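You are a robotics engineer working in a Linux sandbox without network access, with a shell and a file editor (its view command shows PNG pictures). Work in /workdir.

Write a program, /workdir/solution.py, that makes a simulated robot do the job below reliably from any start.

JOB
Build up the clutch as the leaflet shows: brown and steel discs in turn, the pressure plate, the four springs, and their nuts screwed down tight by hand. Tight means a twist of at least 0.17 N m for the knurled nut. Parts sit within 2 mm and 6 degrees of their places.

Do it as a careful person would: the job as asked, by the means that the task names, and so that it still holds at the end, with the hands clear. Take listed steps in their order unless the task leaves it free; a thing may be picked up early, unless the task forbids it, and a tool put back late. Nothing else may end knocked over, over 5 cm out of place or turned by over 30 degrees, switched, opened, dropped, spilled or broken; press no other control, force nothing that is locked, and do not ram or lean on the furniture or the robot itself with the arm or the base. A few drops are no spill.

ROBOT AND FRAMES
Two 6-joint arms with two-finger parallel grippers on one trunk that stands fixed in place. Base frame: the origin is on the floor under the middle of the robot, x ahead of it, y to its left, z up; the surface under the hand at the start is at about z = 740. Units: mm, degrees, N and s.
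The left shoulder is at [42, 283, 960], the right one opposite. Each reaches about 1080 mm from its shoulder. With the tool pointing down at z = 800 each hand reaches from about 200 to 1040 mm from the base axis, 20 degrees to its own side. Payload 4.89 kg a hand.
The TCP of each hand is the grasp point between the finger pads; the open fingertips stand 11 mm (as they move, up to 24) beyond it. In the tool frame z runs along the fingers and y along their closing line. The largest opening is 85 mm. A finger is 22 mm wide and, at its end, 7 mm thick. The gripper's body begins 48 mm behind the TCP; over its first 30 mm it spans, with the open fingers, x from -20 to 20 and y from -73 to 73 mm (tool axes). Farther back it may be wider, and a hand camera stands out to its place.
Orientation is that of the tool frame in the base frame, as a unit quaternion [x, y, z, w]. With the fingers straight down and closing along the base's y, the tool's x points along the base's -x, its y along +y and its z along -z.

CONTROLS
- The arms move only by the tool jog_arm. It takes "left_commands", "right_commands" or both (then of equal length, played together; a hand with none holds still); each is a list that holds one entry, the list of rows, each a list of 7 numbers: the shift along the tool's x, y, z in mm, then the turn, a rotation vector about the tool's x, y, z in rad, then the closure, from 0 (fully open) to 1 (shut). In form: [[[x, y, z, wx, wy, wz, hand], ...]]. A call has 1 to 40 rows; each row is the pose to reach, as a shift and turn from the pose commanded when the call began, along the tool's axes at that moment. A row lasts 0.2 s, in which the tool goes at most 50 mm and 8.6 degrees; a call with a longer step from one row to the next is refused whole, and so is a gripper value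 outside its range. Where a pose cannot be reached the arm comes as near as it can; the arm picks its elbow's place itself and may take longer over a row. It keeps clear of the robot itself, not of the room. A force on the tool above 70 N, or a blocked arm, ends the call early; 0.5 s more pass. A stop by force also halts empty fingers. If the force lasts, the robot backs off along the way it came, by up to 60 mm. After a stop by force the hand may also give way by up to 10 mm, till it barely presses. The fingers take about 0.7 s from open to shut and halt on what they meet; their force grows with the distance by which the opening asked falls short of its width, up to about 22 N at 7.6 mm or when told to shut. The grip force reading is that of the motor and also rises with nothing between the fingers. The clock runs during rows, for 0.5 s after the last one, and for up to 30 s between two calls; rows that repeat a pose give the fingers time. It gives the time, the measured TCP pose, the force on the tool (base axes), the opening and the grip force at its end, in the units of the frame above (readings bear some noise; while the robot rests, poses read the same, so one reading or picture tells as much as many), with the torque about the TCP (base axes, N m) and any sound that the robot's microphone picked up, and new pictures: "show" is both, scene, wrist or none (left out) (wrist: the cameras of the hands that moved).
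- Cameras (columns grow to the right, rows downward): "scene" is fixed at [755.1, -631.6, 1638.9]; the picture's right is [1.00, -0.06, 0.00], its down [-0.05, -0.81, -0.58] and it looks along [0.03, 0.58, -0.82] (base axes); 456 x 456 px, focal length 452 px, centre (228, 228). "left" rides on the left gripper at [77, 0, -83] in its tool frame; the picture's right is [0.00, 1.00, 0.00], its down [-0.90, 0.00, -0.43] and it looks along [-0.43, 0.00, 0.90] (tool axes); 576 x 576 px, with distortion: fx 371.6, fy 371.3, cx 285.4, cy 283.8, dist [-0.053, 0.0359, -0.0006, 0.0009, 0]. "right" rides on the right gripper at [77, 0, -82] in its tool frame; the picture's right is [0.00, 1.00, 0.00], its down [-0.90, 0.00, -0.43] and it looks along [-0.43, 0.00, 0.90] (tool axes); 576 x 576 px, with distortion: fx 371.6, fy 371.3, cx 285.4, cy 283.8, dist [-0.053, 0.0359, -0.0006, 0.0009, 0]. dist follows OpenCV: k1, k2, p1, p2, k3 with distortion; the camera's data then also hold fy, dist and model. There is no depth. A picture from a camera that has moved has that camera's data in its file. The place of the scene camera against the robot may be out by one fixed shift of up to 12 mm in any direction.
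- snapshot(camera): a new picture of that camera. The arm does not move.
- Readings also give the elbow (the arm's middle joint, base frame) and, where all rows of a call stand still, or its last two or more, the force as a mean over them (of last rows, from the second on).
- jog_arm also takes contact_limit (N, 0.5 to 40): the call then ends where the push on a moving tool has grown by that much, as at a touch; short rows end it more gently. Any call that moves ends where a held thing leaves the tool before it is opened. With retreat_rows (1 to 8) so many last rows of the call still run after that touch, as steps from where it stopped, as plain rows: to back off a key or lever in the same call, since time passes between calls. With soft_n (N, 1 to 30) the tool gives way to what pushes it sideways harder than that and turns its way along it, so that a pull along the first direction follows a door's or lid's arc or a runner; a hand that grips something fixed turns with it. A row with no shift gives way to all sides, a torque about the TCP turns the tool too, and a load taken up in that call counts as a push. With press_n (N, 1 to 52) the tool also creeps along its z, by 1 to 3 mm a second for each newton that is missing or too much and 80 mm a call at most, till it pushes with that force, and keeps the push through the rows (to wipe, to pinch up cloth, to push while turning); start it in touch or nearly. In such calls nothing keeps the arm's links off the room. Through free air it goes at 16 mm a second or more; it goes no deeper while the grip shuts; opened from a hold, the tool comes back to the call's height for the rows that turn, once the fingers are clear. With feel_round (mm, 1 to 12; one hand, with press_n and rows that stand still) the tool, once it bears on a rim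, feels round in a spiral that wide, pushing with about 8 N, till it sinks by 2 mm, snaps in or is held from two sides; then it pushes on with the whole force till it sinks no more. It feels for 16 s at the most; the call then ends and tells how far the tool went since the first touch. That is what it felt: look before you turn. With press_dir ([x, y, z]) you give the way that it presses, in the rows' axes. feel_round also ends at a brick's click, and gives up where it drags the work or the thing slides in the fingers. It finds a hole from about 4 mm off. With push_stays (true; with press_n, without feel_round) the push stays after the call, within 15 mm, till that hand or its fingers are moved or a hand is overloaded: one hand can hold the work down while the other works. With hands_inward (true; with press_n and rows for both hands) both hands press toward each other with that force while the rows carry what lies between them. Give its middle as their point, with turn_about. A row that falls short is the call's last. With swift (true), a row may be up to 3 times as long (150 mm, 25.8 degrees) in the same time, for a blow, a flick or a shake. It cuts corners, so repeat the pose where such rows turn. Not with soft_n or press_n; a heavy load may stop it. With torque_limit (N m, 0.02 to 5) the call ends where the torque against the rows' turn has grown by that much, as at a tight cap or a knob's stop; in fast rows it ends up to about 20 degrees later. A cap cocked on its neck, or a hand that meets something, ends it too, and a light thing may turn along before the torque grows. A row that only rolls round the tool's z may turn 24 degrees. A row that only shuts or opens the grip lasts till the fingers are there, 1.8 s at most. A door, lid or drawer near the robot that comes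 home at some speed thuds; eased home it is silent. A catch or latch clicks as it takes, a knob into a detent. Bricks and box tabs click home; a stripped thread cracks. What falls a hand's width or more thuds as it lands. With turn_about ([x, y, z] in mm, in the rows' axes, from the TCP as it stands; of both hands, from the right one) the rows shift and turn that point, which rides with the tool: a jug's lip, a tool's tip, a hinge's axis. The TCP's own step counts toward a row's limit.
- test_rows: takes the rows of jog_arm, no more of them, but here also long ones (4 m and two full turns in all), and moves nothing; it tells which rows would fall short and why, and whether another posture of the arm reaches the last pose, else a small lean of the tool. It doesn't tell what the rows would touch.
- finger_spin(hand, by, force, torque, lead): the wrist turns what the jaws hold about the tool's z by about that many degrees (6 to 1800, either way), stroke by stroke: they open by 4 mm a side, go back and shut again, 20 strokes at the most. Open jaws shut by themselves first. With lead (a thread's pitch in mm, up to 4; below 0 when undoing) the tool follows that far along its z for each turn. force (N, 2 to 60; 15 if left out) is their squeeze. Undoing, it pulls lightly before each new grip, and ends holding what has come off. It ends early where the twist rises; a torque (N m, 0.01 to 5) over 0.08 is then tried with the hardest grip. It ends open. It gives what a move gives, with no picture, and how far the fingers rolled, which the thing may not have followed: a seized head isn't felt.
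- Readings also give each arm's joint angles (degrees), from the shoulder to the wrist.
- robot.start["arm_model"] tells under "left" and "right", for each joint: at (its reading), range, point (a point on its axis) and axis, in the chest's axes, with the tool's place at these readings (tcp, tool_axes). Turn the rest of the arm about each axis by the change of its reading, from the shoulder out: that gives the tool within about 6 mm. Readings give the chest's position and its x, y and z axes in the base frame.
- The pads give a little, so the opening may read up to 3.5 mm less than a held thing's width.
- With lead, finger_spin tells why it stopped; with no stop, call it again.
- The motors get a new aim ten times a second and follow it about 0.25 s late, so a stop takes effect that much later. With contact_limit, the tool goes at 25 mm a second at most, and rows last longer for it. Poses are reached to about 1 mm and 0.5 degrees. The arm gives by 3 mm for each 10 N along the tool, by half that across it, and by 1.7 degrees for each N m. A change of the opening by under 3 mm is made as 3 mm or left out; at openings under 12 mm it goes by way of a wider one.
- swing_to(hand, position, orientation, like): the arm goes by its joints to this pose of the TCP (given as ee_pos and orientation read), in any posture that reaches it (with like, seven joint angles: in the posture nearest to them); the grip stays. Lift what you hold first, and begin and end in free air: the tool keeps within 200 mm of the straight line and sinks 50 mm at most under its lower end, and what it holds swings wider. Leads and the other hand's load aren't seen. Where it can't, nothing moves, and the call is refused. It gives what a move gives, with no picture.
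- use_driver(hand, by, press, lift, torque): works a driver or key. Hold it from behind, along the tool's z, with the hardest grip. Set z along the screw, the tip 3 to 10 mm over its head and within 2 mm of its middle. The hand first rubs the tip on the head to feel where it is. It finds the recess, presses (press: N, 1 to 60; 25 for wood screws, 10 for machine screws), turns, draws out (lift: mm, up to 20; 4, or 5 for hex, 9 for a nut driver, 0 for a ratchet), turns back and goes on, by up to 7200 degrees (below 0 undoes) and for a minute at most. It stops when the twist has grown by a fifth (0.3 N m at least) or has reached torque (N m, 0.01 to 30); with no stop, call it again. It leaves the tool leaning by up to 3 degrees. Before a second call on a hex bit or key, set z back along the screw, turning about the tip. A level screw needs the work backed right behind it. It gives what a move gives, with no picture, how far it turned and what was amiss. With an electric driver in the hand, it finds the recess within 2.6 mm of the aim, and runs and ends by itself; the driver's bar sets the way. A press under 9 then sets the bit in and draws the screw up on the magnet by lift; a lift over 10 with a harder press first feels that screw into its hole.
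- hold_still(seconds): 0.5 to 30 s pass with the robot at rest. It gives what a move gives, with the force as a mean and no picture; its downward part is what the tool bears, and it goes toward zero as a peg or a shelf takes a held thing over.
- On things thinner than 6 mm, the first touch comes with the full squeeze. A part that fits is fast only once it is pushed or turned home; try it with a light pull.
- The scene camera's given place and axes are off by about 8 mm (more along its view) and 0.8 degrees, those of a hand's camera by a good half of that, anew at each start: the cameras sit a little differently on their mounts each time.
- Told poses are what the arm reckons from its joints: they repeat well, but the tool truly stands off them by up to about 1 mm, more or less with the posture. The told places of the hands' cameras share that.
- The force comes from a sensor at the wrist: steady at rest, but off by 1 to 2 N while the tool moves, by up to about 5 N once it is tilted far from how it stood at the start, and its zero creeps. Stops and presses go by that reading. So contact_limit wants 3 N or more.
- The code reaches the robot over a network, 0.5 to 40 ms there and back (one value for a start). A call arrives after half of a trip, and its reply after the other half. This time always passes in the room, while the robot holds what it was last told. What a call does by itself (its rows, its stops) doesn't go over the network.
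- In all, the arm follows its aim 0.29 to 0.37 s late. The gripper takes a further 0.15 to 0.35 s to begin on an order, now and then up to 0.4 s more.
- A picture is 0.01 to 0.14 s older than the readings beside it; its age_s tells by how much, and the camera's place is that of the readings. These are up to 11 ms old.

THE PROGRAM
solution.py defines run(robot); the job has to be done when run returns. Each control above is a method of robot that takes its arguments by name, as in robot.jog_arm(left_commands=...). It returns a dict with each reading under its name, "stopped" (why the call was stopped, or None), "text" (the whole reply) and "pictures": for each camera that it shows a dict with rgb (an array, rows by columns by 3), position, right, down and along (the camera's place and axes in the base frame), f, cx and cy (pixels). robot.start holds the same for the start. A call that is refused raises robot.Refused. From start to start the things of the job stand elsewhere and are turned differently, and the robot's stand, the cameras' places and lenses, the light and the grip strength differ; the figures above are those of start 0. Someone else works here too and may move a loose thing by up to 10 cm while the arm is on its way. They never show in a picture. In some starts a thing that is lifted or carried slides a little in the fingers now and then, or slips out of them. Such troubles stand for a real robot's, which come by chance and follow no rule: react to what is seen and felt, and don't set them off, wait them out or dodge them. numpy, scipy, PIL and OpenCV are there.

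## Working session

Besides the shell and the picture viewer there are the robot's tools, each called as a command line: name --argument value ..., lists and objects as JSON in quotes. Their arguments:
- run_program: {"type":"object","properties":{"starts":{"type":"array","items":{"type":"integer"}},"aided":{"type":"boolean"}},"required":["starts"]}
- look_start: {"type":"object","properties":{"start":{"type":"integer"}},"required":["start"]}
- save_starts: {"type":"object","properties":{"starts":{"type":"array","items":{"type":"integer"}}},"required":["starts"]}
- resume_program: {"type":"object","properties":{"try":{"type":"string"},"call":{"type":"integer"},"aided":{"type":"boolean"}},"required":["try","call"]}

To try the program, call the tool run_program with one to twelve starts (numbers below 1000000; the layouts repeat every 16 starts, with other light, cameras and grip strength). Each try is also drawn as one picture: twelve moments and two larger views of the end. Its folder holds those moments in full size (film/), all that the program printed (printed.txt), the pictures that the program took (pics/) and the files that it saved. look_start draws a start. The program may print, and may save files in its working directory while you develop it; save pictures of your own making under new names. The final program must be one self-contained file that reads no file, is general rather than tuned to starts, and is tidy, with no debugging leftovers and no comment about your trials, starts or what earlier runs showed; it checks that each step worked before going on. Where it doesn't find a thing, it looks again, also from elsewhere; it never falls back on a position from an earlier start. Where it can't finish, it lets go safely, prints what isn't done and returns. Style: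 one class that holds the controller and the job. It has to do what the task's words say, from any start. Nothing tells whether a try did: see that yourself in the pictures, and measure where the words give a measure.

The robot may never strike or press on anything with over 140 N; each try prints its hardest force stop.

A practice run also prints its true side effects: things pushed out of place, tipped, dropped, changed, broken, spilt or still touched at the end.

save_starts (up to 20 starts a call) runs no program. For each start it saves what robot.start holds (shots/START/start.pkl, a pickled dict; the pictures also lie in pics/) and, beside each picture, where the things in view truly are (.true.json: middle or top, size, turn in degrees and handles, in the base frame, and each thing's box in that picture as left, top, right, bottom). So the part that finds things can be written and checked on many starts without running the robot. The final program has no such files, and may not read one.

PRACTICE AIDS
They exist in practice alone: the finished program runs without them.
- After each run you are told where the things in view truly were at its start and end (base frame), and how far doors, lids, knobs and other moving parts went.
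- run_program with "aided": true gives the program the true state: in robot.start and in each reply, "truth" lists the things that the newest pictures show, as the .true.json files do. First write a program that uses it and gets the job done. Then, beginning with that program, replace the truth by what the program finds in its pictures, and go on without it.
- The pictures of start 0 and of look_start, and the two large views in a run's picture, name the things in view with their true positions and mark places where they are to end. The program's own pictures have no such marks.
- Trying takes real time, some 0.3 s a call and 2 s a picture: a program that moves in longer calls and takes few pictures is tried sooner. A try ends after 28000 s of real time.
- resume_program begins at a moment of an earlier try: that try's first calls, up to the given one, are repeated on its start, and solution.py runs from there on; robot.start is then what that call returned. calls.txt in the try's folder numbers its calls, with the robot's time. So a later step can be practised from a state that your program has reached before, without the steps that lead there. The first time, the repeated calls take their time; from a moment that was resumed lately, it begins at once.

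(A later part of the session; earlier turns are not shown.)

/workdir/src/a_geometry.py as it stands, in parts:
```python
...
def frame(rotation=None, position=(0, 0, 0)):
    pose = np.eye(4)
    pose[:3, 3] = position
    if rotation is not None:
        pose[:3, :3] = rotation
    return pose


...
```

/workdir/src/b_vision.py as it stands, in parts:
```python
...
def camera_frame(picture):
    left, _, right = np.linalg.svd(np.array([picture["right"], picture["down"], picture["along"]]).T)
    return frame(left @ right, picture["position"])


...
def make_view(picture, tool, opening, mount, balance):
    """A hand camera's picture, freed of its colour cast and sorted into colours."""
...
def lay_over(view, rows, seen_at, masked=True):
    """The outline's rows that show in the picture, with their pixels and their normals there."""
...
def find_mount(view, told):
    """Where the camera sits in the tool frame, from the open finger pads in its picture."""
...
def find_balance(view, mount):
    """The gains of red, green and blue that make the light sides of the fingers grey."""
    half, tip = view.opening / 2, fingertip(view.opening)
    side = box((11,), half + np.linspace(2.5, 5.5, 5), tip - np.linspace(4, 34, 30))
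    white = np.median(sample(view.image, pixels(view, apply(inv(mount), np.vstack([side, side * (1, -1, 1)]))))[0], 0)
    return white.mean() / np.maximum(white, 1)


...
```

```bash
cd /workdir; cat src/c_robot.py
```

```text
# ---------------------------------------------------------------- the robot and its job

class ClutchBuilder:
    TRAVEL = 180.0
    MAX_STRETCH, MAX_ROLL = 812.0, 160.0
    PARK = {"left": (560, 520, 1080), "right": (560, -520, 1080)}
    LOOKOUTS = {"left": ((720, 400, 1130), (720, 80, 1130)), "right": ((720, -380, 1130), (720, -100, 1130))}
    GRIP_HEIGHT = {"brown": -5.0, "steel": -5.0, "plate": 13.0, "spring": 13.0, "nut": 1.5}

    def __init__(self, robot):
        self.robot = robot
        self.reading = robot.start
        self.shoulder = {hand: np.add(robot.start["chest position"], robot.start["arm_model"][hand]["point"][0])
                         for hand in HANDS}
        self.closure = dict.fromkeys(HANDS, 0.0)
        self.offset = {hand: np.eye(4) for hand in HANDS}
        self.mount, self.balance = {}, {}
        self.bench = 740.0
        self.bare = np.zeros(MAP_SHAPE, np.float32)
        self.jig = None
        self.things = []
        self.tried = []

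    # ------------------------------------------------------------ moving

    def tool(self, hand):
        rotation = Rotation.from_quat(self.reading[hand + "_orientation"]).as_matrix()
        return frame(rotation, self.reading[hand + "_ee_pos"]) @ self.offset[hand]

    def opening(self, hand):
        return self.reading[hand + "_opening"]

    def posture(self, hand, pose):
        """The arm's stretch from shoulder to wrist, its heading and the roll of its last joint."""
        side = 133.0 if hand == "left" else -133.0
        wrist = pose[:3, 3] - 242 * pose[:3, 2] - self.shoulder[hand]
        heading = np.arctan2(wrist[1], wrist[0]) + np.arcsin(side / np.hypot(*wrist[:2]))
        normal = np.array([-np.sin(heading), np.cos(heading), 0])
        link = np.cross(pose[:3, 2], normal)
        link /= norm(link)
        roll = np.arctan2(link @ pose[:3, 1] * -1, link @ pose[:3, 0] * -1)
        return norm(wrist + side * normal - 100 * link), np.degrees(heading), np.degrees(roll)

    def strain(self, hand, pose, lift):
        """How awkward it is to reach a pose from that far above; infinite where the arm cannot."""
        stretch, _, roll = self.posture(hand, raised(pose, lift))
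        stretch = max(stretch, self.posture(hand, pose)[0])
        if stretch > self.MAX_STRETCH or abs(roll) > self.MAX_ROLL:
            return np.inf
        return abs(roll) / 30 + max(0.0, stretch - 795) / 4

    def within_reach(self, hand, pose):
        """The pose, drawn towards the shoulder as far as the arm needs."""
        pose = pose.copy()
        while (excess := self.posture(hand, pose)[0] - self.MAX_STRETCH - 2) > 0:
            inwards = self.shoulder[hand][:2] - pose[:2, 3]
            pose[:2, 3] += inwards / norm(inwards) * (excess + 0.2)
        return pose

    def path(self, hand, start, end, pace):
        """Poses from start to end, turning the way round that the last joint allows."""
        ends = []
        for pose in (start, end):
            axis = np.cross(DOWN[2], pose[:3, 2])
            lean = axis * np.arccos(np.clip(-pose[2, 2], -1, 1)) / max(norm(axis), 1e-9)
            heading = self.posture(hand, pose)[1]
            yaw = yaw_of(Rotation.from_rotvec(-lean).as_matrix() @ pose[:3, :3] @ DOWN)
            ends.append(np.r_[pose[:3, 3], lean, heading + wrap(yaw - heading)])
        change = ends[1] - ends[0]
        count = max(1, norm(change[:3]) / pace, (np.degrees(norm(change[3:6])) + abs(change[6])) / 7.5)
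        return [self.within_reach(hand, frame(Rotation.from_rotvec(each[3:6]).as_matrix() @ turn("z", each[6]) @ DOWN,
                                              each[:3]))
                for each in np.linspace(ends[0], ends[1], int(np.ceil(count)) + 1)[1:]]

    def row(self, hand, pose):
        step = self.offset[hand] @ inv(self.tool(hand)) @ pose @ inv(self.offset[hand])
        return [*map(float, step[:3, 3]), *map(float, Rotation.from_matrix(step[:3, :3]).as_rotvec()),
                self.closure[hand]]

    def jog(self, hand, rows, **options):
        """Plays rows; tells whether they ran to their end."""
        self.reading = self.robot.jog_arm(**{hand + "_commands": [rows]}, **options)
        return not self.reading["stopped"]

    def move(self, hand, *targets, pace=40.0, **options):
        """Goes through poses on straight lines; tells whether nothing stopped the hand."""
        ends = [self.tool(hand), *targets]
        poses = [pose for start, end in zip(ends, ends[1:]) for pose in self.path(hand, start, end, pace)]
        while poses:
            rows = []
            while poses and len(rows) < 38 and angle_between(self.tool(hand), poses[0]) < 160:
                rows.append(self.row(hand, poses.pop(0)))
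            if not self.jog(hand, rows + rows[-1:], **options):
                return False
        return True

    def settle(self, hand, target, tolerance=0.35):
        """Takes out what error remains. The joints stick on small steps, so each try comes anew from one side."""
        for _ in range(4):
            error = self.tool(hand)[:3, 3] - target[:3, 3]
            if norm(error * (1, 1, 0.5)) < tolerance and angle_between(self.tool(hand), target) < 0.45:
                break
            self.move(hand, frame(None, (-1.5, 1.5, 2)) @ target, target, pace=10)

    def travel(self, hand, target, pace=40.0):
        """Goes up, over everything on the bench, and down to a pose."""
        start = self.tool(hand)
        over = [raised(pose, max(0.0, self.bench + self.TRAVEL - pose[2, 3])) for pose in (start, target)]
        return self.move(hand, *over, target, pace=pace)

    def open_to(self, hand, opening):
        self.closure[hand] = float(np.clip(1 - opening / 85, 0, 1))
        self.jog(hand, [[0.0] * 6 + [self.closure[hand]]] * 3)

    def park(self, hand):
        target = tool_frame(self.PARK[hand])
        if apart(self.tool(hand), target) > 10:
            self.travel(hand, target)

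    def take_turn(self, hand):
        self.park("right" if hand == "left" else "left")

    # ------------------------------------------------------------ looking

    def look(self, hand):
        picture = self.robot.snapshot(camera=hand)["pictures"][hand]
        seen = picture, self.tool(hand), self.opening(hand)
        if hand not in self.mount:
            told = inv(self.tool(hand)) @ camera_frame(picture)
            view = make_view(*seen, told, np.ones(3))
            mount, share = find_mount(view, told)
            self.mount[hand] = mount if share > 0.6 else told
            self.balance[hand] = find_balance(view, self.mount[hand])
        return make_view(*seen, self.mount[hand], self.balance[hand])

    def take_stock(self, view, kinds=tuple(RADIUS)):
        """Brings the list of loose parts and the map of the bare bench up to date; returns the parts seen."""
        seen = [SimpleNamespace(kind=kind, pose=pose) for kind in kinds
                for pose in (find_small if kind in SMALL else find_large)(view, kind, self.bench)
                if self.jig is None or norm(pose[:2, 3] - self.jig[:2, 3]) > 80]
        self.things = [thing for thing in self.things if not self.outdated(thing, view, seen)] + seen
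        spots = project(view, map_points(self.bench))
        self.bare = np.where(sample(view.free, spots) > 0.99, sample(view.colour["bench"], spots), self.bare)
        return seen

    @staticmethod
    def outdated(thing, view, seen):
        if any(other.kind == thing.kind and apart(other.pose, thing.pose) < 1.5 * RADIUS[thing.kind] for other in seen):
            return True
        body = arc(WALL_MIDDLE.get(thing.kind, RADIUS[thing.kind] / 2), 2, 24)[:, :3]
        return bench_share(view, apply(thing.pose, body)) > 0.7

    def survey(self, shift=(0, 0, 0)):
        views = []
        for hand in reversed(HANDS):
            self.take_turn(hand)
            for place in self.LOOKOUTS[hand]:
                self.travel(hand, tool_frame(np.add(place, shift)))
                views.append(self.look(hand))
                self.take_stock(views[-1])
        return views

    def locate_jig(self):
        """Finds the basket and, from all round it, measures its pose and the left hand's camera."""
        for shift in ((0, 0, 0), (-60, 130, 0), (60, -130, -60)):
            for guess in [place for view in self.survey(shift)[::-1] for place in find_jig(view, self.bench)][:3]:
                self.travel("left", tool_frame(guess[:3, 3] + (-15, 0, self.TRAVEL)))
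                jig, share = fit_jig(self.look("left"), guess)
                if share < 0.5:
                    continue
                views = []
                for yaw in (-25, -135, -80, 30, 110):
                    self.move("left", tool_frame(jig[:3, 3] + (-20, 10, 160), yaw))
                    views.append(self.look("left"))
                mount, offset, jig, share = calibrate(views, self.mount["left"], jig)
                if share > 0.6:
                    self.mount["left"], self.offset["left"] = mount, self.offset["left"] @ offset
                    self.jig, self.bench = jig, jig[2, 3]
                    return
        raise RuntimeError("the basket was not found")

    # ------------------------------------------------------------ planning

    def obstacles(self, without=None):
        """Upright cylinders round the jig and the loose parts."""
        rows = [(*self.jig[:2, 3], radius, self.bench + top)
                for radius, top in ((80, 37), (74.5, BASKET_TOP), (47, STUD_TOP + 5))]
        rim = around(4, line((72, -72, 0), (72, 60, 0), 12))[:, :3]
        rows += [(x, y, 13, self.bench + 12) for x, y, _ in apply(self.jig, rim)]
        for thing in self.things:
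            if thing is not without:
                rims = apply(thing.pose, np.vstack([arc(RADIUS[thing.kind], z, 8)[:, :3]
                                                    for z in (0, HEIGHT[thing.kind])]))
                middle = rims.mean(0)
                rows.append((*middle[:2], norm(rims[:, :2] - middle[:2], axis=1).max(), rims[:, 2].max()))
        return np.array(rows)

    def grasps(self, thing):
        """The poses in which the tool can hold a thing, each with how far it leans."""
        kind, tip = thing.kind, fingertip(WIDTH[thing.kind])
        if kind in DISCS:
            spots = [(frame(turn("z", angle)) @ tool_frame((WALL_MIDDLE[kind], 0, self.GRIP_HEIGHT[kind]), yaw), 0)
                     for angle in range(0, 360, 30) for yaw in (-90, 90)]
        else:
            spots = [(tool_frame((0, 0, self.GRIP_HEIGHT[kind] + 0.19 * lean), yaw, lean), lean)
                     for yaw in range(0, 360, 15) for lean in (0, 3, 5, 7, 9, 12)]
        for spot, lean in spots:
            grasp = thing.pose @ spot @ frame(None, (0, 0, -tip))
            lowest = apply(grasp, box((-11, 11), (-18, 18), (tip,)))[:, 2].min()
            yield raised(grasp, max(0.0, self.bench - 2.5 - lowest)), lean

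    def best_goal(self, hand, held, site):
        """The least awkward pose of the tool that brings a held thing to one of a site's seats, and its cost."""
        goals = [seat @ inv(held) for seat in site.seats]
        costs = [self.strain(hand, goal, site.lift) for goal in goals]
        costs = [cost + site.cost(goal) if cost < np.inf else cost for goal, cost in zip(goals, costs)]
        return min(costs), goals[int(np.argmin(costs))]

    def crowding(self, pose, kind, obstacles):
        """What it costs to have the hand, opened for this kind, among obstacles."""
        gap = clearance(apply(pose, gripper_cloud(WIDTH[kind] + 16)), obstacles)
        return np.inf if gap < 1.5 else max(0.0, 12 - gap) ** 2 / 5

    def best_grasp(self, hand, thing, site=None, view=None):
        """The best pose to take a thing in so that it can go on to a site, and its cost."""
        obstacles, options = self.obstacles(thing), []
        for grasp, lean in self.grasps(thing):
            cost = lean / 2 + self.strain(hand, grasp, 45)
            if cost < np.inf:
                cost += self.crowding(grasp, thing.kind, obstacles) + angle_between(grasp, self.tool(hand)) / 90
                if view and thing.kind in DISCS:
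                    soles = box(np.linspace(-14, 14, 8), (-26, -22, -18, -14, 14, 18, 22, 26), (fingertip(20) - 2,))
                    cost += 30 * (1 - bench_share(view, apply(grasp, soles)))
                cost += sum(10 for old in self.tried if apart(old, grasp) < 8 and angle_between(old, grasp) < 10)
                options.append((cost, grasp))
        best = np.inf, None
        for cost, grasp in sorted(options, key=lambda each: each[0]):
            if cost < best[0]:
                cost += self.best_goal(hand, inv(grasp) @ thing.pose, site)[0] if site else 0
                best = min(best, (cost, grasp), key=lambda each: each[0])
        return best

    def jig_site(self, kind, post=(0, 0)):
        """Where a part is let go or set on over the basket, and from how far above it comes."""
        def between_posts(goal):
            closing = yaw_of(inv(self.jig) @ goal)
            return 0.0 if kind in SMALL or abs(wrap(closing, 90)) < 10 else np.inf

        height = {"brown": BASKET_TOP + 0.5, "steel": BASKET_TOP + 5.5, "plate": STUD_TOP + 3,
                  "spring": STUD_TOP + 3, "nut": STUD_TOP + 3}[kind]
        step = 10 if kind in SMALL else 30 if kind in DISCS else 90
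        seats = [self.jig @ frame(turn("z", yaw), (*post, height)) for yaw in range(0, 360, step)]
        return SimpleNamespace(seats=seats, lift=45 if kind in DISCS else 3, cost=between_posts, tolerance=0.4)

    def bench_sites(self, thing, onward):
        """Bare places on the bench where the left hand can take a thing on to its site, the best first."""
        kind, obstacles = thing.kind, self.obstacles(thing)
        bare = ring_mean(self.bare, np.ones_like(self.bare), 0, RADIUS[kind] + 14)[0][::4, ::4].ravel()
        places = map_points(self.bench)[::4, ::4].reshape(-1, 3)
        gap = (norm(places[:, None, :2] - obstacles[:, :2], axis=2) - obstacles[:, 2]).min(1) - RADIUS[kind]
        far = np.max([norm(places[:, :2] - self.shoulder[hand][:2], axis=1) for hand in HANDS], axis=0)
        far -= WALL_MIDDLE.get(kind, 0) / 2
        merit = np.minimum(gap, 45) + 200 * bare - np.maximum(0, far - 860) / 3 - far / 50
        merit[(gap < 4) | (bare < 0.85) | (far > 960)] = -np.inf
        while merit.max() > -np.inf:
            place = places[merit.argmax()]
            merit[norm(places - place, axis=1) < 15] = -np.inf
            there = SimpleNamespace(kind=kind, pose=frame(None, place))
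            if self.best_grasp("left", there, onward)[0] < np.inf:
                yield SimpleNamespace(seats=[frame(turn("z", yaw), place + (0, 0, 6)) for yaw in range(0, 360, 15)],
                                      lift=40, cost=lambda goal: self.crowding(goal, kind, obstacles), tolerance=1.5)

    # ------------------------------------------------------------ handling

    def find_again(self, hand, thing):
        """Looks at a thing; returns the view and the nearest thing of its kind in it, if any."""
        view = self.look(hand)
        alike = [other for other in self.take_stock(view)
                 if other.kind == thing.kind and apart(other.pose, thing.pose) < 130]
        return view, min(alike, key=lambda other: apart(other.pose, thing.pose), default=None)

    def pick(self, hand, thing, site):
        """Takes a thing from the bench; returns its pose in the tool frame, or None."""
        kind = thing.kind
        self.take_turn(hand)
        self.open_to(hand, 85)
        _, grasp = self.best_grasp(hand, thing, site)
        self.travel(hand, raised(grasp, self.bench + self.TRAVEL - grasp[2, 3]))
        view, thing = self.find_again(hand, thing)
        grasp = self.best_grasp(hand, thing, site, view)[1] if thing else None
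        if grasp is None:
            return None
        held = inv(grasp) @ thing.pose
        above = HEIGHT[kind] - self.GRIP_HEIGHT[kind] + 15
        self.closure[hand] = 1 - (WIDTH[kind] + 16) / 85
        self.travel(hand, raised(grasp, above))
        spread = (2, 2, 0.05, 0, 0, 0) if kind in SMALL else (2, 2, 1, 0.01, 0.01, 0.03)
        pose, share = fit_pose([self.look(hand)], lambda eye: part_outline(kind, eye), thing.pose, spread, (8, 5, 3, 2))
        if share < 0.5:
            return None
        grasp = pose @ inv(held)
        self.settle(hand, raised(grasp, above), 0.6)
        self.move(hand, grasp, pace=4, contact_limit=5)
        self.tried.append(grasp)
        if apart(self.tool(hand), grasp) > (6 if kind in DISCS else 2):
            self.move(hand, raised(grasp, above))
            return None
        self.open_to(hand, 0)
        held = inv(self.tool(hand)) @ pose
        if not self.holds(hand, kind):
            self.open_to(hand, WIDTH[kind] + 16)
        self.move(hand, raised(self.tool(hand), 45), pace=12)
        if not self.holds(hand, kind):
            return None
        self.tried.clear()
        self.things = [other for other in self.things if other is not thing]
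        return self.in_hand(hand, kind, held, 1.0)

    def holds(self, hand, kind):
        return abs(self.opening(hand) - WIDTH[kind] + 1) < 4

    def in_hand(self, hand, kind, held, slack=0.2):
        """The pose of a held thing in the tool frame as the camera sees it now, or None if it is gone."""
        seen, share = fit_held(self.look(hand), kind, held, slack)
        if not self.holds(hand, kind) or share < 0.4:
            return None
        return held if kind in DISCS and slack < 1 and apart(held, seen) < 1.5 else seen

    def carry(self, hand, kind, held, site):
        """Brings a held thing to a seat of the site, making up for any slide; returns its pose in the tool frame."""
        seat = self.best_goal(hand, held, site)[1] @ held
        if not self.travel(hand, raised(seat, 15) @ inv(held), pace=30):
            return None
        for attempt in range(5):
            before, held = held, self.in_hand(hand, kind, held)
            if held is None or attempt and apart(before, held) < 2 * site.tolerance:
                return held
            self.move(hand, raised(seat, 5) @ inv(held), seat @ inv(held), pace=4, contact_limit=6)
            self.settle(hand, seat @ inv(held), site.tolerance)
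        return held

    def relay(self, thing, onward):
        """The right hand brings a thing within the left hand's reach."""
        for site in self.bench_sites(thing, onward):
            if self.best_grasp("right", thing, site)[0] < np.inf:
                break
        else:
            return
        held = self.pick("right", thing, site)
        held = None if held is None else self.carry("right", thing.kind, held, site)
        if held is not None:
            self.move("right", raised(self.tool("right"), -8), pace=1, contact_limit=3)
            self.things.append(SimpleNamespace(kind=thing.kind, pose=self.tool("right") @ held))
            self.open_to("right", WIDTH[thing.kind] + 14)
            self.move("right", raised(self.tool("right"), 45), pace=15)

    def fetch(self, kind, site):
        """Gets a part of this kind into the left hand and over its site."""
        for attempt in range(10):
            things = [thing for thing in self.things if thing.kind == kind]
            costs = [self.best_grasp("left", thing, site)[0] for thing in things]
            if not things:
                self.survey()
            elif min(costs) == np.inf:
                self.relay(min(things, key=lambda thing: -thing.pose[1, 3]), site)
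            else:
                held = self.pick("left", things[int(np.argmin(costs))], site)
                held = None if held is None else self.carry("left", kind, held, site)
                if held is not None:
                    return held
        raise RuntimeError(f"no {kind} could be brought to the basket")

    def lay_disc(self, kind):
        self.fetch(kind, self.jig_site(kind))
        self.open_to("left", WIDTH[kind] + 14)
        self.move("left", raised(self.tool("left"), 50), pace=15)
        self.open_to("left", 85)
        self.move("left", tool_frame(self.jig[:3, 3] + (-20, 10, 160), -25))
        self.look("left")

    def lay_plate(self):
        self.fetch("plate", self.jig_site("plate"))
        goal = self.tool("left")
        self.move("left", raised(goal, FLANGE + 13 + 4 - STUD_TOP - 3), pace=3, contact_limit=6)
        self.move("left", raised(goal, FLANGE + 13 - 2 - STUD_TOP - 3), pace=1, contact_limit=5)
        self.look("left")
        self.open_to("left", WIDTH["plate"] + 14)
        self.move("left", raised(self.tool("left"), 50), pace=15)
        self.open_to("left", 85)
        self.move("left", tool_frame(self.jig[:3, 3] + (-20, 10, 160), -25))
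        self.look("left")

    def set_spring(self, post):
        self.fetch("spring", self.jig_site("spring", post))
        goal = self.tool("left")
        self.move("left", raised(goal, 78 - STUD_TOP - 3), pace=3, contact_limit=4)
        self.look("left")
        self.open_to("left", WIDTH["spring"] + 10)
        self.move("left", raised(self.tool("left"), 35), pace=15)
        self.look("left")

    def screw_nut(self, post):
        self.fetch("nut", self.jig_site("nut", post))
        self.move("left", raised(self.tool("left"), -12), pace=1.5, contact_limit=4)
        self.jog("left", [[0.0] * 6 + [1.0]] * 4, press_n=4)
        self.look("left")
        for _ in range(5):
            self.reading = self.robot.finger_spin(hand="left", by=1800, lead=1.0, force=15, torque=0.27)
            self.look("left")
            if self.reading["stopped"]:
                break
        self.closure["left"] = 1 - self.opening("left") / 85
        self.move("left", raised(self.tool("left"), 35), pace=15)
        self.look("left")

    def build(self):
        self.locate_jig()
        for kind in STACK:
            self.lay_disc(kind)
        self.lay_plate()
        for post in POSTS:
            self.set_spring(post)
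        for post in POSTS:
            self.screw_nut(post)
```

```bash
cd /workdir; cat dev/tail.py dev/job.py dev/build.sh dev/common.py dev/sv.py dev/lg.sh; ls runs; ls runs/014_start2 | head -20; cat shots/0/pics/*scene*.true.json | head -80
```

```text
# ---- dev harness
import pickle, sys, traceback
NAME={'lined friction disc':'brown','plain steel disc':'steel','pressure plate':'plate','coil spring':'spring','knurled nut':'nut'}
def fm(a,n=1): return '['+' '.join(f'{x:.{n}f}' for x in np.ravel(a))+']'
def rv(P): return np.degrees(Rotation.from_matrix(P[:3,:3]).as_rotvec())
QUIET=1
class Spy:
    def __init__(s,r): s.r=r; s.start=r.start; s.Refused=r.Refused; s.n=0; s.last=None; s.snap=None; s.log=open('log.txt','w')
    def __getattr__(s,k):
        f=getattr(s.r,k)
        def g(**kw):
            s.n+=1; r=f(**kw); s.last=r
            if k=='snapshot': s.snap=r; return r
            if k=='test_rows': return r
            h=kw.get('hand') or ('left' if 'left_commands' in kw else 'right' if 'right_commands' in kw else 'left')
            rows=kw.get(h+'_commands',[[]])[0]; o={a:b for a,b in kw.items() if 'commands' not in a and a!='hand'}
            who='>'.join([f.name for f in traceback.extract_stack()[:-1] if f.name not in('jog','run','g','<module>','_run_module_as_main','_run_code','job','build')][-3:])
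            if 'settle' not in who and not(QUIET and not r['stopped'] and 'heard' not in r['text'] and ('>'+who).split('>')[-2] in('travel','park')): print(s.n,who,h[0],len(rows),o or '',f"t{r['time']:.0f}",fm(r[h+'_ee_pos']),'F',fm(r[h+'_wrist_force']),'M',fm(r[h+'_moment'],2),'op',r[h+'_opening'],r[h+'_grasp_force'],(r['stopped'] or '')[:60],*[l for l in r['text'].split('\n') if l.split(':')[0] not in KNOWN and not l.startswith('stopped') and 'joints allow' not in l],file=s.log,flush=True)
            return r
        return g
KNOWN={'time','chest position','chest axes',''}|{h+'_'+k for h in HANDS for k in('ee_pos','orientation','wrist_force','moment','opening','grasp_force','joint angles','elbow','mean force')}
def say(spy,*a): print(*a,file=spy.log,flush=True)
class Dev(ClutchBuilder):
    nv=0
    def truth(s,kind,pose):
        T=s.robot.snap.get('truth') if s.robot.snap else None
        if not T: return ''
        T=T['things'] if isinstance(T,dict) else T
        c=apply(pose,(0,0,HEIGHT[kind]/2)); tt=[t for t in T if NAME.get(t['name'])==kind]
        if not tt: return 'no truth'
        t=min(tt,key=lambda t:norm(c-t['centre']))
        return f"est-true {fm(c-t['centre'])} tilt {tilt_of(pose):.1f}/{t['tilt']} yaw {wrap(yaw_of(pose)-t['yaw'],90 if kind=='plate' else 30):.1f}"
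    def look(s,hand):
        v=super().look(hand); s.nv+=1; r=s.robot.snap; who=traceback.extract_stack()[-2].name
        name=f'v{s.robot.n:03d}'
        pickle.dump(dict(pic=r['pictures'][hand],tool=v.tool,opening=v.opening,mount=s.mount[hand],balance=s.balance[hand],truth=r.get('truth'),who=who,hand=hand,jig=s.jig,bench=s.bench),open(name+'.pkl','wb'))
        T=r.get('truth'); extra=''
        if T and s.jig is not None and norm(v.tool[:2,3]-s.jig[:2,3])<90:
            T=T['things'] if isinstance(T,dict) else T
            extra=' '.join(f"{NAME[t['name']][:2]}{fm(np.array(t['centre'])-s.jig[:3,3])}t{t['tilt']}y{wrap(t['yaw'],30):.0f}" for t in T if t['name'] in NAME and norm(np.array(t['centre'][:2])-s.jig[:2,3])<70)
        say(s.robot,s.robot.n,'LOOK',who,hand[0],extra); return v
    def in_hand(s,hand,kind,held,*a,**k):
        new=super().in_hand(hand,kind,held,*a,**k)
        if new is None: say(s.robot,'   in_hand',kind,'LOST',f'{fit_held.share:.2f}')
        else: d=inv(held)@new; say(s.robot,'   in_hand',kind,f'{fit_held.share:.2f}','change',fm(new[:3,3]-held[:3,3]),fm(rv(d)),s.truth(kind,s.tool(hand)@new))
        return new
    def settle(s,hand,target,*a):
        n=s.robot.n; super().settle(hand,target,*a); say(s.robot,'   settled',s.robot.n-n,fm(s.tool(hand)[:3,3]-target[:3,3],2),f'{angle_between(s.tool(hand),target):.2f}')
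    def mark(s,name):
        st={k:v for k,v in s.__dict__.items() if k not in('robot','reading')}
        pickle.dump(st,open(f'state_{s.robot.n:03d}.pkl','wb')); say(s.robot,'== MARK',s.robot.n,name)
    def locate_jig(s):
        super().locate_jig(); say(s.robot,'jig',fm(s.jig[:3,3],2),f'{yaw_of(s.jig):.2f}','offset',fm(s.offset['left'][:3,3],2))
        say(s.robot,'things',*[t.kind[:2]+fm(t.pose[:2,3],0) for t in s.things])
    def fetch(s,kind,*a,**k):
        s.mark('fetch '+kind); return super().fetch(kind,*a,**k)
_fit_held=fit_held
def fit_held(*a):
    h,sh=_fit_held(*a); fit_held.share=sh; return h,sh
def run(robot):
    spy=Spy(robot); b=Dev(spy)
    try: job(b); b.mark('end')
    except Exception: traceback.print_exc(file=spy.log); traceback.print_exc()
    spy.log.flush()
def restore(b,path):
    b.__dict__.update(pickle.load(open(path,'rb'))); b.robot.n=int(path[-7:-4])
def which(b):
    for i in range(16):
        if norm(np.subtract(pickle.load(open(f'/workdir/shots/{i}/start.pkl','rb'))['left_ee_pos'],b.robot.start['left_ee_pos']))<1.5: return i
def job(b):
    plan={2:[(0,0,2.5),(0,0,3),(0,0,5),(0,0,6)],3:[(2,0,0),(0,2,0),(0,-3.5,0),(3.5,0,0)],4:[(0,0,15)],6:[(0,0,0),(0,0,15)],7:[(5,5,8)],8:[(0,0,0),(-5,5,8)]}[which(b)]
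    b.locate_jig()
    for kind,(dx,dy,dw) in zip(STACK,plan):
        site=b.jig_site(kind); E=b.jig@frame(turn('z',dw),(dx,dy,1.5 if dx or dw else 0))@inv(b.jig); site.seats=[E@s for s in site.seats]; site.cost=lambda g:0 if abs(wrap(yaw_of(g)-dw,90))<10 else np.inf
        b.fetch(kind,site); b.open_to('left',WIDTH[kind]+14); b.move('left',raised(b.tool('left'),50),pace=15); b.open_to('left',85)
        b.move('left',tool_frame(b.jig[:3,3]+(-20,10,160),-25)); b.look('left')
        T=[t for t in b.robot.snap['truth'] if t['name'] in NAME and norm(np.subtract(t['centre'][:2],b.jig[:2,3]))<40]
        t=max(T,key=lambda t:t['centre'][2]); print(b.robot.n,kind,dx,dy,dw,fm(np.array(t['centre'])-b.jig[:3,3]),t['tilt'],wrap(t['yaw'],30))
        if t['tilt']>1 or t['centre'][2]>799: break
#!/bin/bash
# build.sh [jobfile]: dev build
cd /workdir; cat src/a_geometry.py <(echo; echo) src/b_vision.py src/c_robot.py dev/tail.py ${1:-dev/job.py} > solution.py; python -c "import ast;ast.parse(open('solution.py').read())"
import sys,pickle,json,time,glob
DEBUG=0
exec(open('/workdir/src/a_geometry.py').read()+open('/workdir/src/b_vision.py').read())
NAME={'lined friction disc':'brown','plain steel disc':'steel','pressure plate':'plate','coil spring':'spring','knurled nut':'nut'}
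def cal(pic,tool,op):
    told=inv(tool)@camera_frame(pic); v=make_view(pic,tool,op,told,np.ones(3)); M,sh=find_mount(v,told); return M,find_balance(v,M),sh
def start_view(i,h):
    s=pickle.load(open(f'/workdir/shots/{i}/start.pkl','rb'))
    pic=s['pictures'][h]; tool=frame(Rotation.from_quat(s[h+'_orientation']).as_matrix(),s[h+'_ee_pos']); op=s[h+'_opening']
    M,W,sh=cal(pic,tool,op); return make_view(pic,tool,op,M,W),sh
COL={'bench':(120,90,60),'dark':(0,0,0),'steel':(255,255,255),'brown':(30,80,140),'spring':(0,255,255),'nut':(0,100,255)}
def bgr(v): return np.clip(v.image,0,255).astype(np.uint8)[:,:,::-1].copy()
def paint(v):
    o=np.full(v.image.shape,(160,0,160),np.uint8)
    for k,c in COL.items(): o[v.colour[k]>0]=c
    return o
def draw(im,v,rows,pose,col=(0,0,255),sc=1):
    r,sp,n=lay_over(v,rows,inv(v.camera)@pose)
    for p in sp: cv2.circle(im,tuple(np.round((p+.5)*sc*16-8).astype(int)),14,col,-1,cv2.LINE_AA,4)
def load(run,n):
    d=pickle.load(open(glob.glob(f'/workdir/runs/{int(run):03d}_*')[0]+f'/v{int(n):03d}.pkl','rb'))
    v=make_view(d['pic'],d['tool'],d['opening'],d['mount'],d['balance']); T=d['truth']; v.d=d
    v.T=[t for t in (T['things'] if isinstance(T,dict) else T or []) if t['name'] in NAME]; return v
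def fm(a,n=1): return '['+' '.join(f'{x:.{n}f}' for x in np.ravel(a))+']'
def rv(P): return np.degrees(Rotation.from_matrix(P[:3,:3]).as_rotvec())
# sv.py run scale ncol crop n1 n2 ... : montage of saved views
import sys,pickle,cv2,numpy as np,glob
run=glob.glob(f'/workdir/runs/{int(sys.argv[1]):03d}_*')[0]; sc=float(sys.argv[2]); nc=int(sys.argv[3]); c=[0,0,576,576] if sys.argv[4]=='-' else list(map(int,sys.argv[4].split(',')))
ims=[]
for n in sys.argv[5:]:
    d=pickle.load(open(f'{run}/v{int(n):03d}.pkl','rb')); im=cv2.resize(d['pic']['rgb'][c[1]:c[3],c[0]:c[2],::-1],None,fx=sc,fy=sc,interpolation=cv2.INTER_CUBIC if sc>=1 else cv2.INTER_AREA)
    cv2.putText(im,f"{n} {d['who']}",(3,14),0,0.45,(0,255,255),1); ims.append(im)
while len(ims)%nc: ims.append(ims[0]*0)
cv2.imwrite('/workdir/view/v.png',np.vstack([np.hstack(ims[i:i+nc]) for i in range(0,len(ims),nc)]))
#!/bin/bash
# lg.sh run [from-pattern] [n] [width]
f=$(ls -d /workdir/runs/$(printf %03d $1)_*)/log.txt
sed -n "/${2:-.}/,\$p" $f | sed -E 's/ (br|st|pl|sp)\[[-0-9. ]*\]t[01]y-?[0-9]+//g' | grep -v "pick>open_to\|LOOK find\|LOOK pick\|settled" | cut -c1-${4:-170} | head -${3:-60}
002_start1
003_start0
004_start1
005_start0
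006_start0
007_start0
008_start0
009_start0
010_start0
011_start0
012_start1
013_start10
013_start15
013_start5
013_start9
014_start2
014_start3
014_start4
014_start6
014_start7
014_start8
calls.txt
film
film.png
log.txt
pics
printed.txt
solution.py
state_022.pkl
state_043.pkl
v003.pkl
v005.pkl
v008.pkl
v010.pkl
v012.pkl
v014.pkl
v016.pkl
v018.pkl
v020.pkl
v022.pkl
v025.pkl
{"time_s": 0.0, "things": [{"name": "lined friction disc", "centre": [680.0, 290.0, 753.0], "size": [147.0, 147.0, 3.0], "yaw": -82.0, "tilt": 9, "foot_top_z": [735.0, 771.0], "box": [153, 120, 206, 163]}, {"name": "plain steel disc", "centre": [704.0, 505.0, 753.0], "size": [134.0, 134.0, 2.0], "yaw": -73.0, "tilt": 0, "foot_top_z": [752.0, 754.0], "box": [166, 76, 210, 105]}, {"name": "lined friction disc", "centre": [923.0, -96.0, 749.0], "size": [147.0, 147.0, 3.0], "yaw": -102.0, "tilt": 6, "foot_top_z": [738.0, 760.0], "box": [252, 231, 315, 286]}, {"name": "plain steel disc", "centre": [886.0, 297.0, 753.0], "size": [134.0, 134.0, 2.0], "yaw": -86.0, "tilt": 0, "foot_top_z": [752.0, 754.0], "box": [229, 120, 278, 155]}, {"name": "lined friction disc", "centre": [886.0, 475.0, 754.0], "size": [147.0, 147.0, 3.0], "yaw": -73.0, "tilt": 0, "foot_top_z": [752.0, 755.0], "box": [224, 79, 273, 112]}, {"name": "pressure plate", "centre": [952.0, -358.0, 755.0], "size": [133.0, 133.0, 30.0], "yaw": 15.0, "tilt": 0, "foot_top_z": [740.0, 770.0], "box": [280, 339, 348, 408]}, {"name": "coil spring", "centre": [742.0, -59.0, 754.0], "size": [20.0, 20.0, 28.0], "yaw": -112.0, "tilt": 0, "foot_top_z": [740.0, 768.0], "box": [200, 240, 209, 253]}, {"name": "coil spring", "centre": [697.0, -55.0, 754.0], "size": [20.0, 20.0, 28.0], "yaw": -37.0, "tilt": 0, "foot_top_z": [740.0, 768.0], "box": [180, 239, 189,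 252]}, {"name": "coil spring", "centre": [798.0, -108.0, 754.0], "size": [20.0, 20.0, 28.0], "yaw": 113.0, "tilt": 0, "foot_top_z": [740.0, 768.0], "box": [225, 257, 234, 270]}, {"name": "coil spring", "centre": [860.0, -238.0, 754.0], "size": [20.0, 20.0, 28.0], "yaw": -132.0, "tilt": 0, "foot_top_z": [740.0, 768.0], "box": [257, 309, 267, 322]}, {"name": "knurled nut", "centre": [729.0, 17.0, 746.0], "size": [24.0, 24.0, 13.0], "yaw": 118.0, "tilt": 0, "foot_top_z": [740.0, 753.0], "box": [193, 216, 203, 227]}, {"name": "knurled nut", "centre": [605.0, -85.0, 746.0], "size": [24.0, 24.0, 13.0], "yaw": 155.0, "tilt": 0, "foot_top_z": [740.0, 753.0], "box": [139, 254, 150, 266]}, {"name": "knurled nut", "centre": [769.0, -159.0, 746.0], "size": [24.0, 24.0, 13.0], "yaw": 31.0, "tilt": 0, "foot_top_z": [740.0, 753.0], "box": [212, 279, 223, 292]}, {"name": "knurled nut", "centre": [711.0, -302.0, 746.0], "size": [24.0, 24.0, 13.0], "yaw": -149.0, "tilt": 0, "foot_top_z": [740.0, 753.0], "box": [185, 343, 197, 356]}]}
```

View /workdir/start0/pics/000_scene.png

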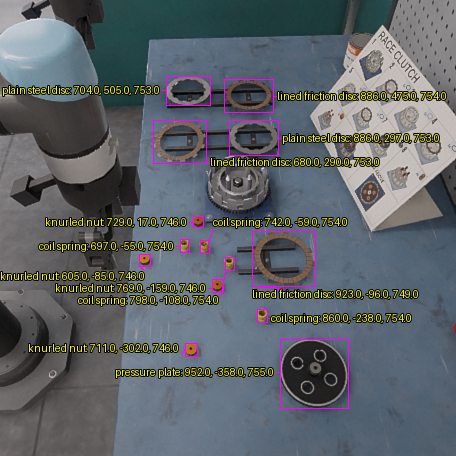

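```bash
cd /workdir; 
cat > dev/common.py <<'EOF'
import sys,pickle,json,time,glob
DEBUG=0
exec(open('/workdir/src/a_geometry.py').read()+open('/workdir/src/b_vision.py').read())
NAME={'lined friction disc':'brown','plain steel disc':'steel','pressure plate':'plate','coil spring':'spring','knurled nut':'nut'}
def cal(pic,tool,op):
    told=inv(tool)@camera_frame(pic); v=make_view(pic,tool,op,told,np.ones(3)); M,sh=find_mount(v,told); return M,find_balance(v,M),sh
def start_view(i,h):
    s=pickle.load(open(f'/workdir/shots/{i}/start.pkl','rb'))
    pic=s['pictures'][h]; tool=frame(Rotation.from_quat(s[h+'_orientation']).as_matrix(),s[h+'_ee_pos']); op=s[h+'_opening']
    M,W,sh=cal(pic,tool,op); return make_view(pic,tool,op,M,W),sh
COL={'bench':(120,90,60),'dark':(0,0,0),'steel':(255,255,255),'brown':(30,80,140),'spring':(0,255,255),'nut':(0,100,255)}
def bgr(v): return np.clip(v.image,0,255).astype(np.uint8)[:,:,::-1].copy()
def paint(v):
    o=np.full(v.image.shape,(160,0,160),np.uint8)
    for k,c in COL.items(): o[v.colour[k]>0]=c
    return o
def draw(im,v,rows,pose,col=(0,0,255),sc=1):
    r,sp,n=lay_over(v,rows,inv(v.camera)@pose)
    for p in sp: cv2.circle(im,tuple(np.round((p+.5)*sc*16-8).astype(int)),14,col,-1,cv2.LINE_AA,4)
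def folder(run):
    run=str(run)
    if '_' in run: a,b=run.split('_'); return f'/workdir/runs/{int(a):03d}_start{b}'
    return sorted(glob.glob(f'/workdir/runs/{int(run):03d}_*'))[0]
def load(run,n):
    d=pickle.load(open(folder(run)+f'/v{int(n):03d}.pkl','rb'))
    v=make_view(d['pic'],d['tool'],d['opening'],d['mount'],d['balance']); T=d['truth']; v.d=d
    v.T=[t for t in (T['things'] if isinstance(T,dict) else T or []) if t['name'] in NAME]; return v
def fm(a,n=1): return '['+' '.join(f'{x:.{n}f}' for x in np.ravel(a))+']'
def rv(P): return np.degrees(Rotation.from_matrix(P[:3,:3]).as_rotvec())
def montage(ims,nc,name='v'):
    ims=list(ims)
    while len(ims)%nc: ims.append(ims[0]*0)
    cv2.imwrite(f'/workdir/view/{name}.png',np.vstack([np.hstack(ims[i:i+nc]) for i in range(0,len(ims),nc)]))
EOF
cat > dev/sv.py <<'EOF'
# sv.py scale ncol crop run:n ... : montage of saved views (run = 14_2 or 7; a bare n keeps the last run)
import sys,pickle,cv2,numpy as np,glob
def folder(run):
    if '_' in run: a,b=run.split('_'); return f'/workdir/runs/{int(a):03d}_start{b}'
    return sorted(glob.glob(f'/workdir/runs/{int(run):03d}_*'))[0]
sc=float(sys.argv[1]); nc=int(sys.argv[2]); c=[0,0,576,576] if sys.argv[3]=='-' else list(map(int,sys.argv[3].split(',')))
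ims=[]
for n in sys.argv[4:]:
    if ':' in n: run,n=n.split(':')
    d=pickle.load(open(f'{folder(run)}/v{int(n):03d}.pkl','rb')); im=cv2.resize(d['pic']['rgb'][c[1]:c[3],c[0]:c[2],::-1],None,fx=sc,fy=sc,interpolation=cv2.INTER_CUBIC if sc>=1 else cv2.INTER_AREA)
    cv2.putText(im,f"{run}:{n} {d['who']}",(3,14),0,0.45,(0,255,255),1); ims.append(im)
while len(ims)%nc: ims.append(ims[0]*0)
cv2.imwrite('/workdir/view/v.png',np.vstack([np.hstack(ims[i:i+nc]) for i in range(0,len(ims),nc)]))
EOF
cat > dev/lg.sh <<'EOF'
#!/bin/bash
# lg.sh run[_start] [from-pattern] [n] [width]
r=${1%_*}; s=${1#*_}; [ "$s" = "$1" ] && s='*'
f=$(ls -d /workdir/runs/$(printf %03d $r)_start$s | head -1)/log.txt
sed -n "/${2:-.}/,\$p" $f | sed -E 's/ (br|st|pl|sp)\[[-0-9. ]*\]t[01]y-?[0-9]+//g' | grep -v "pick>open_to\|LOOK find\|LOOK pick\|settled" | cut -c1-${4:-170} | head -${3:-60}
EOF
python dev/sv.py 1.5 4 130,30,450,350 7:56 81 14_2:43 14_3:87 14_4:41 14_7:45 14_6:64 14_8:68 10:187 229 249 12:72
```

```text
(no output)
```

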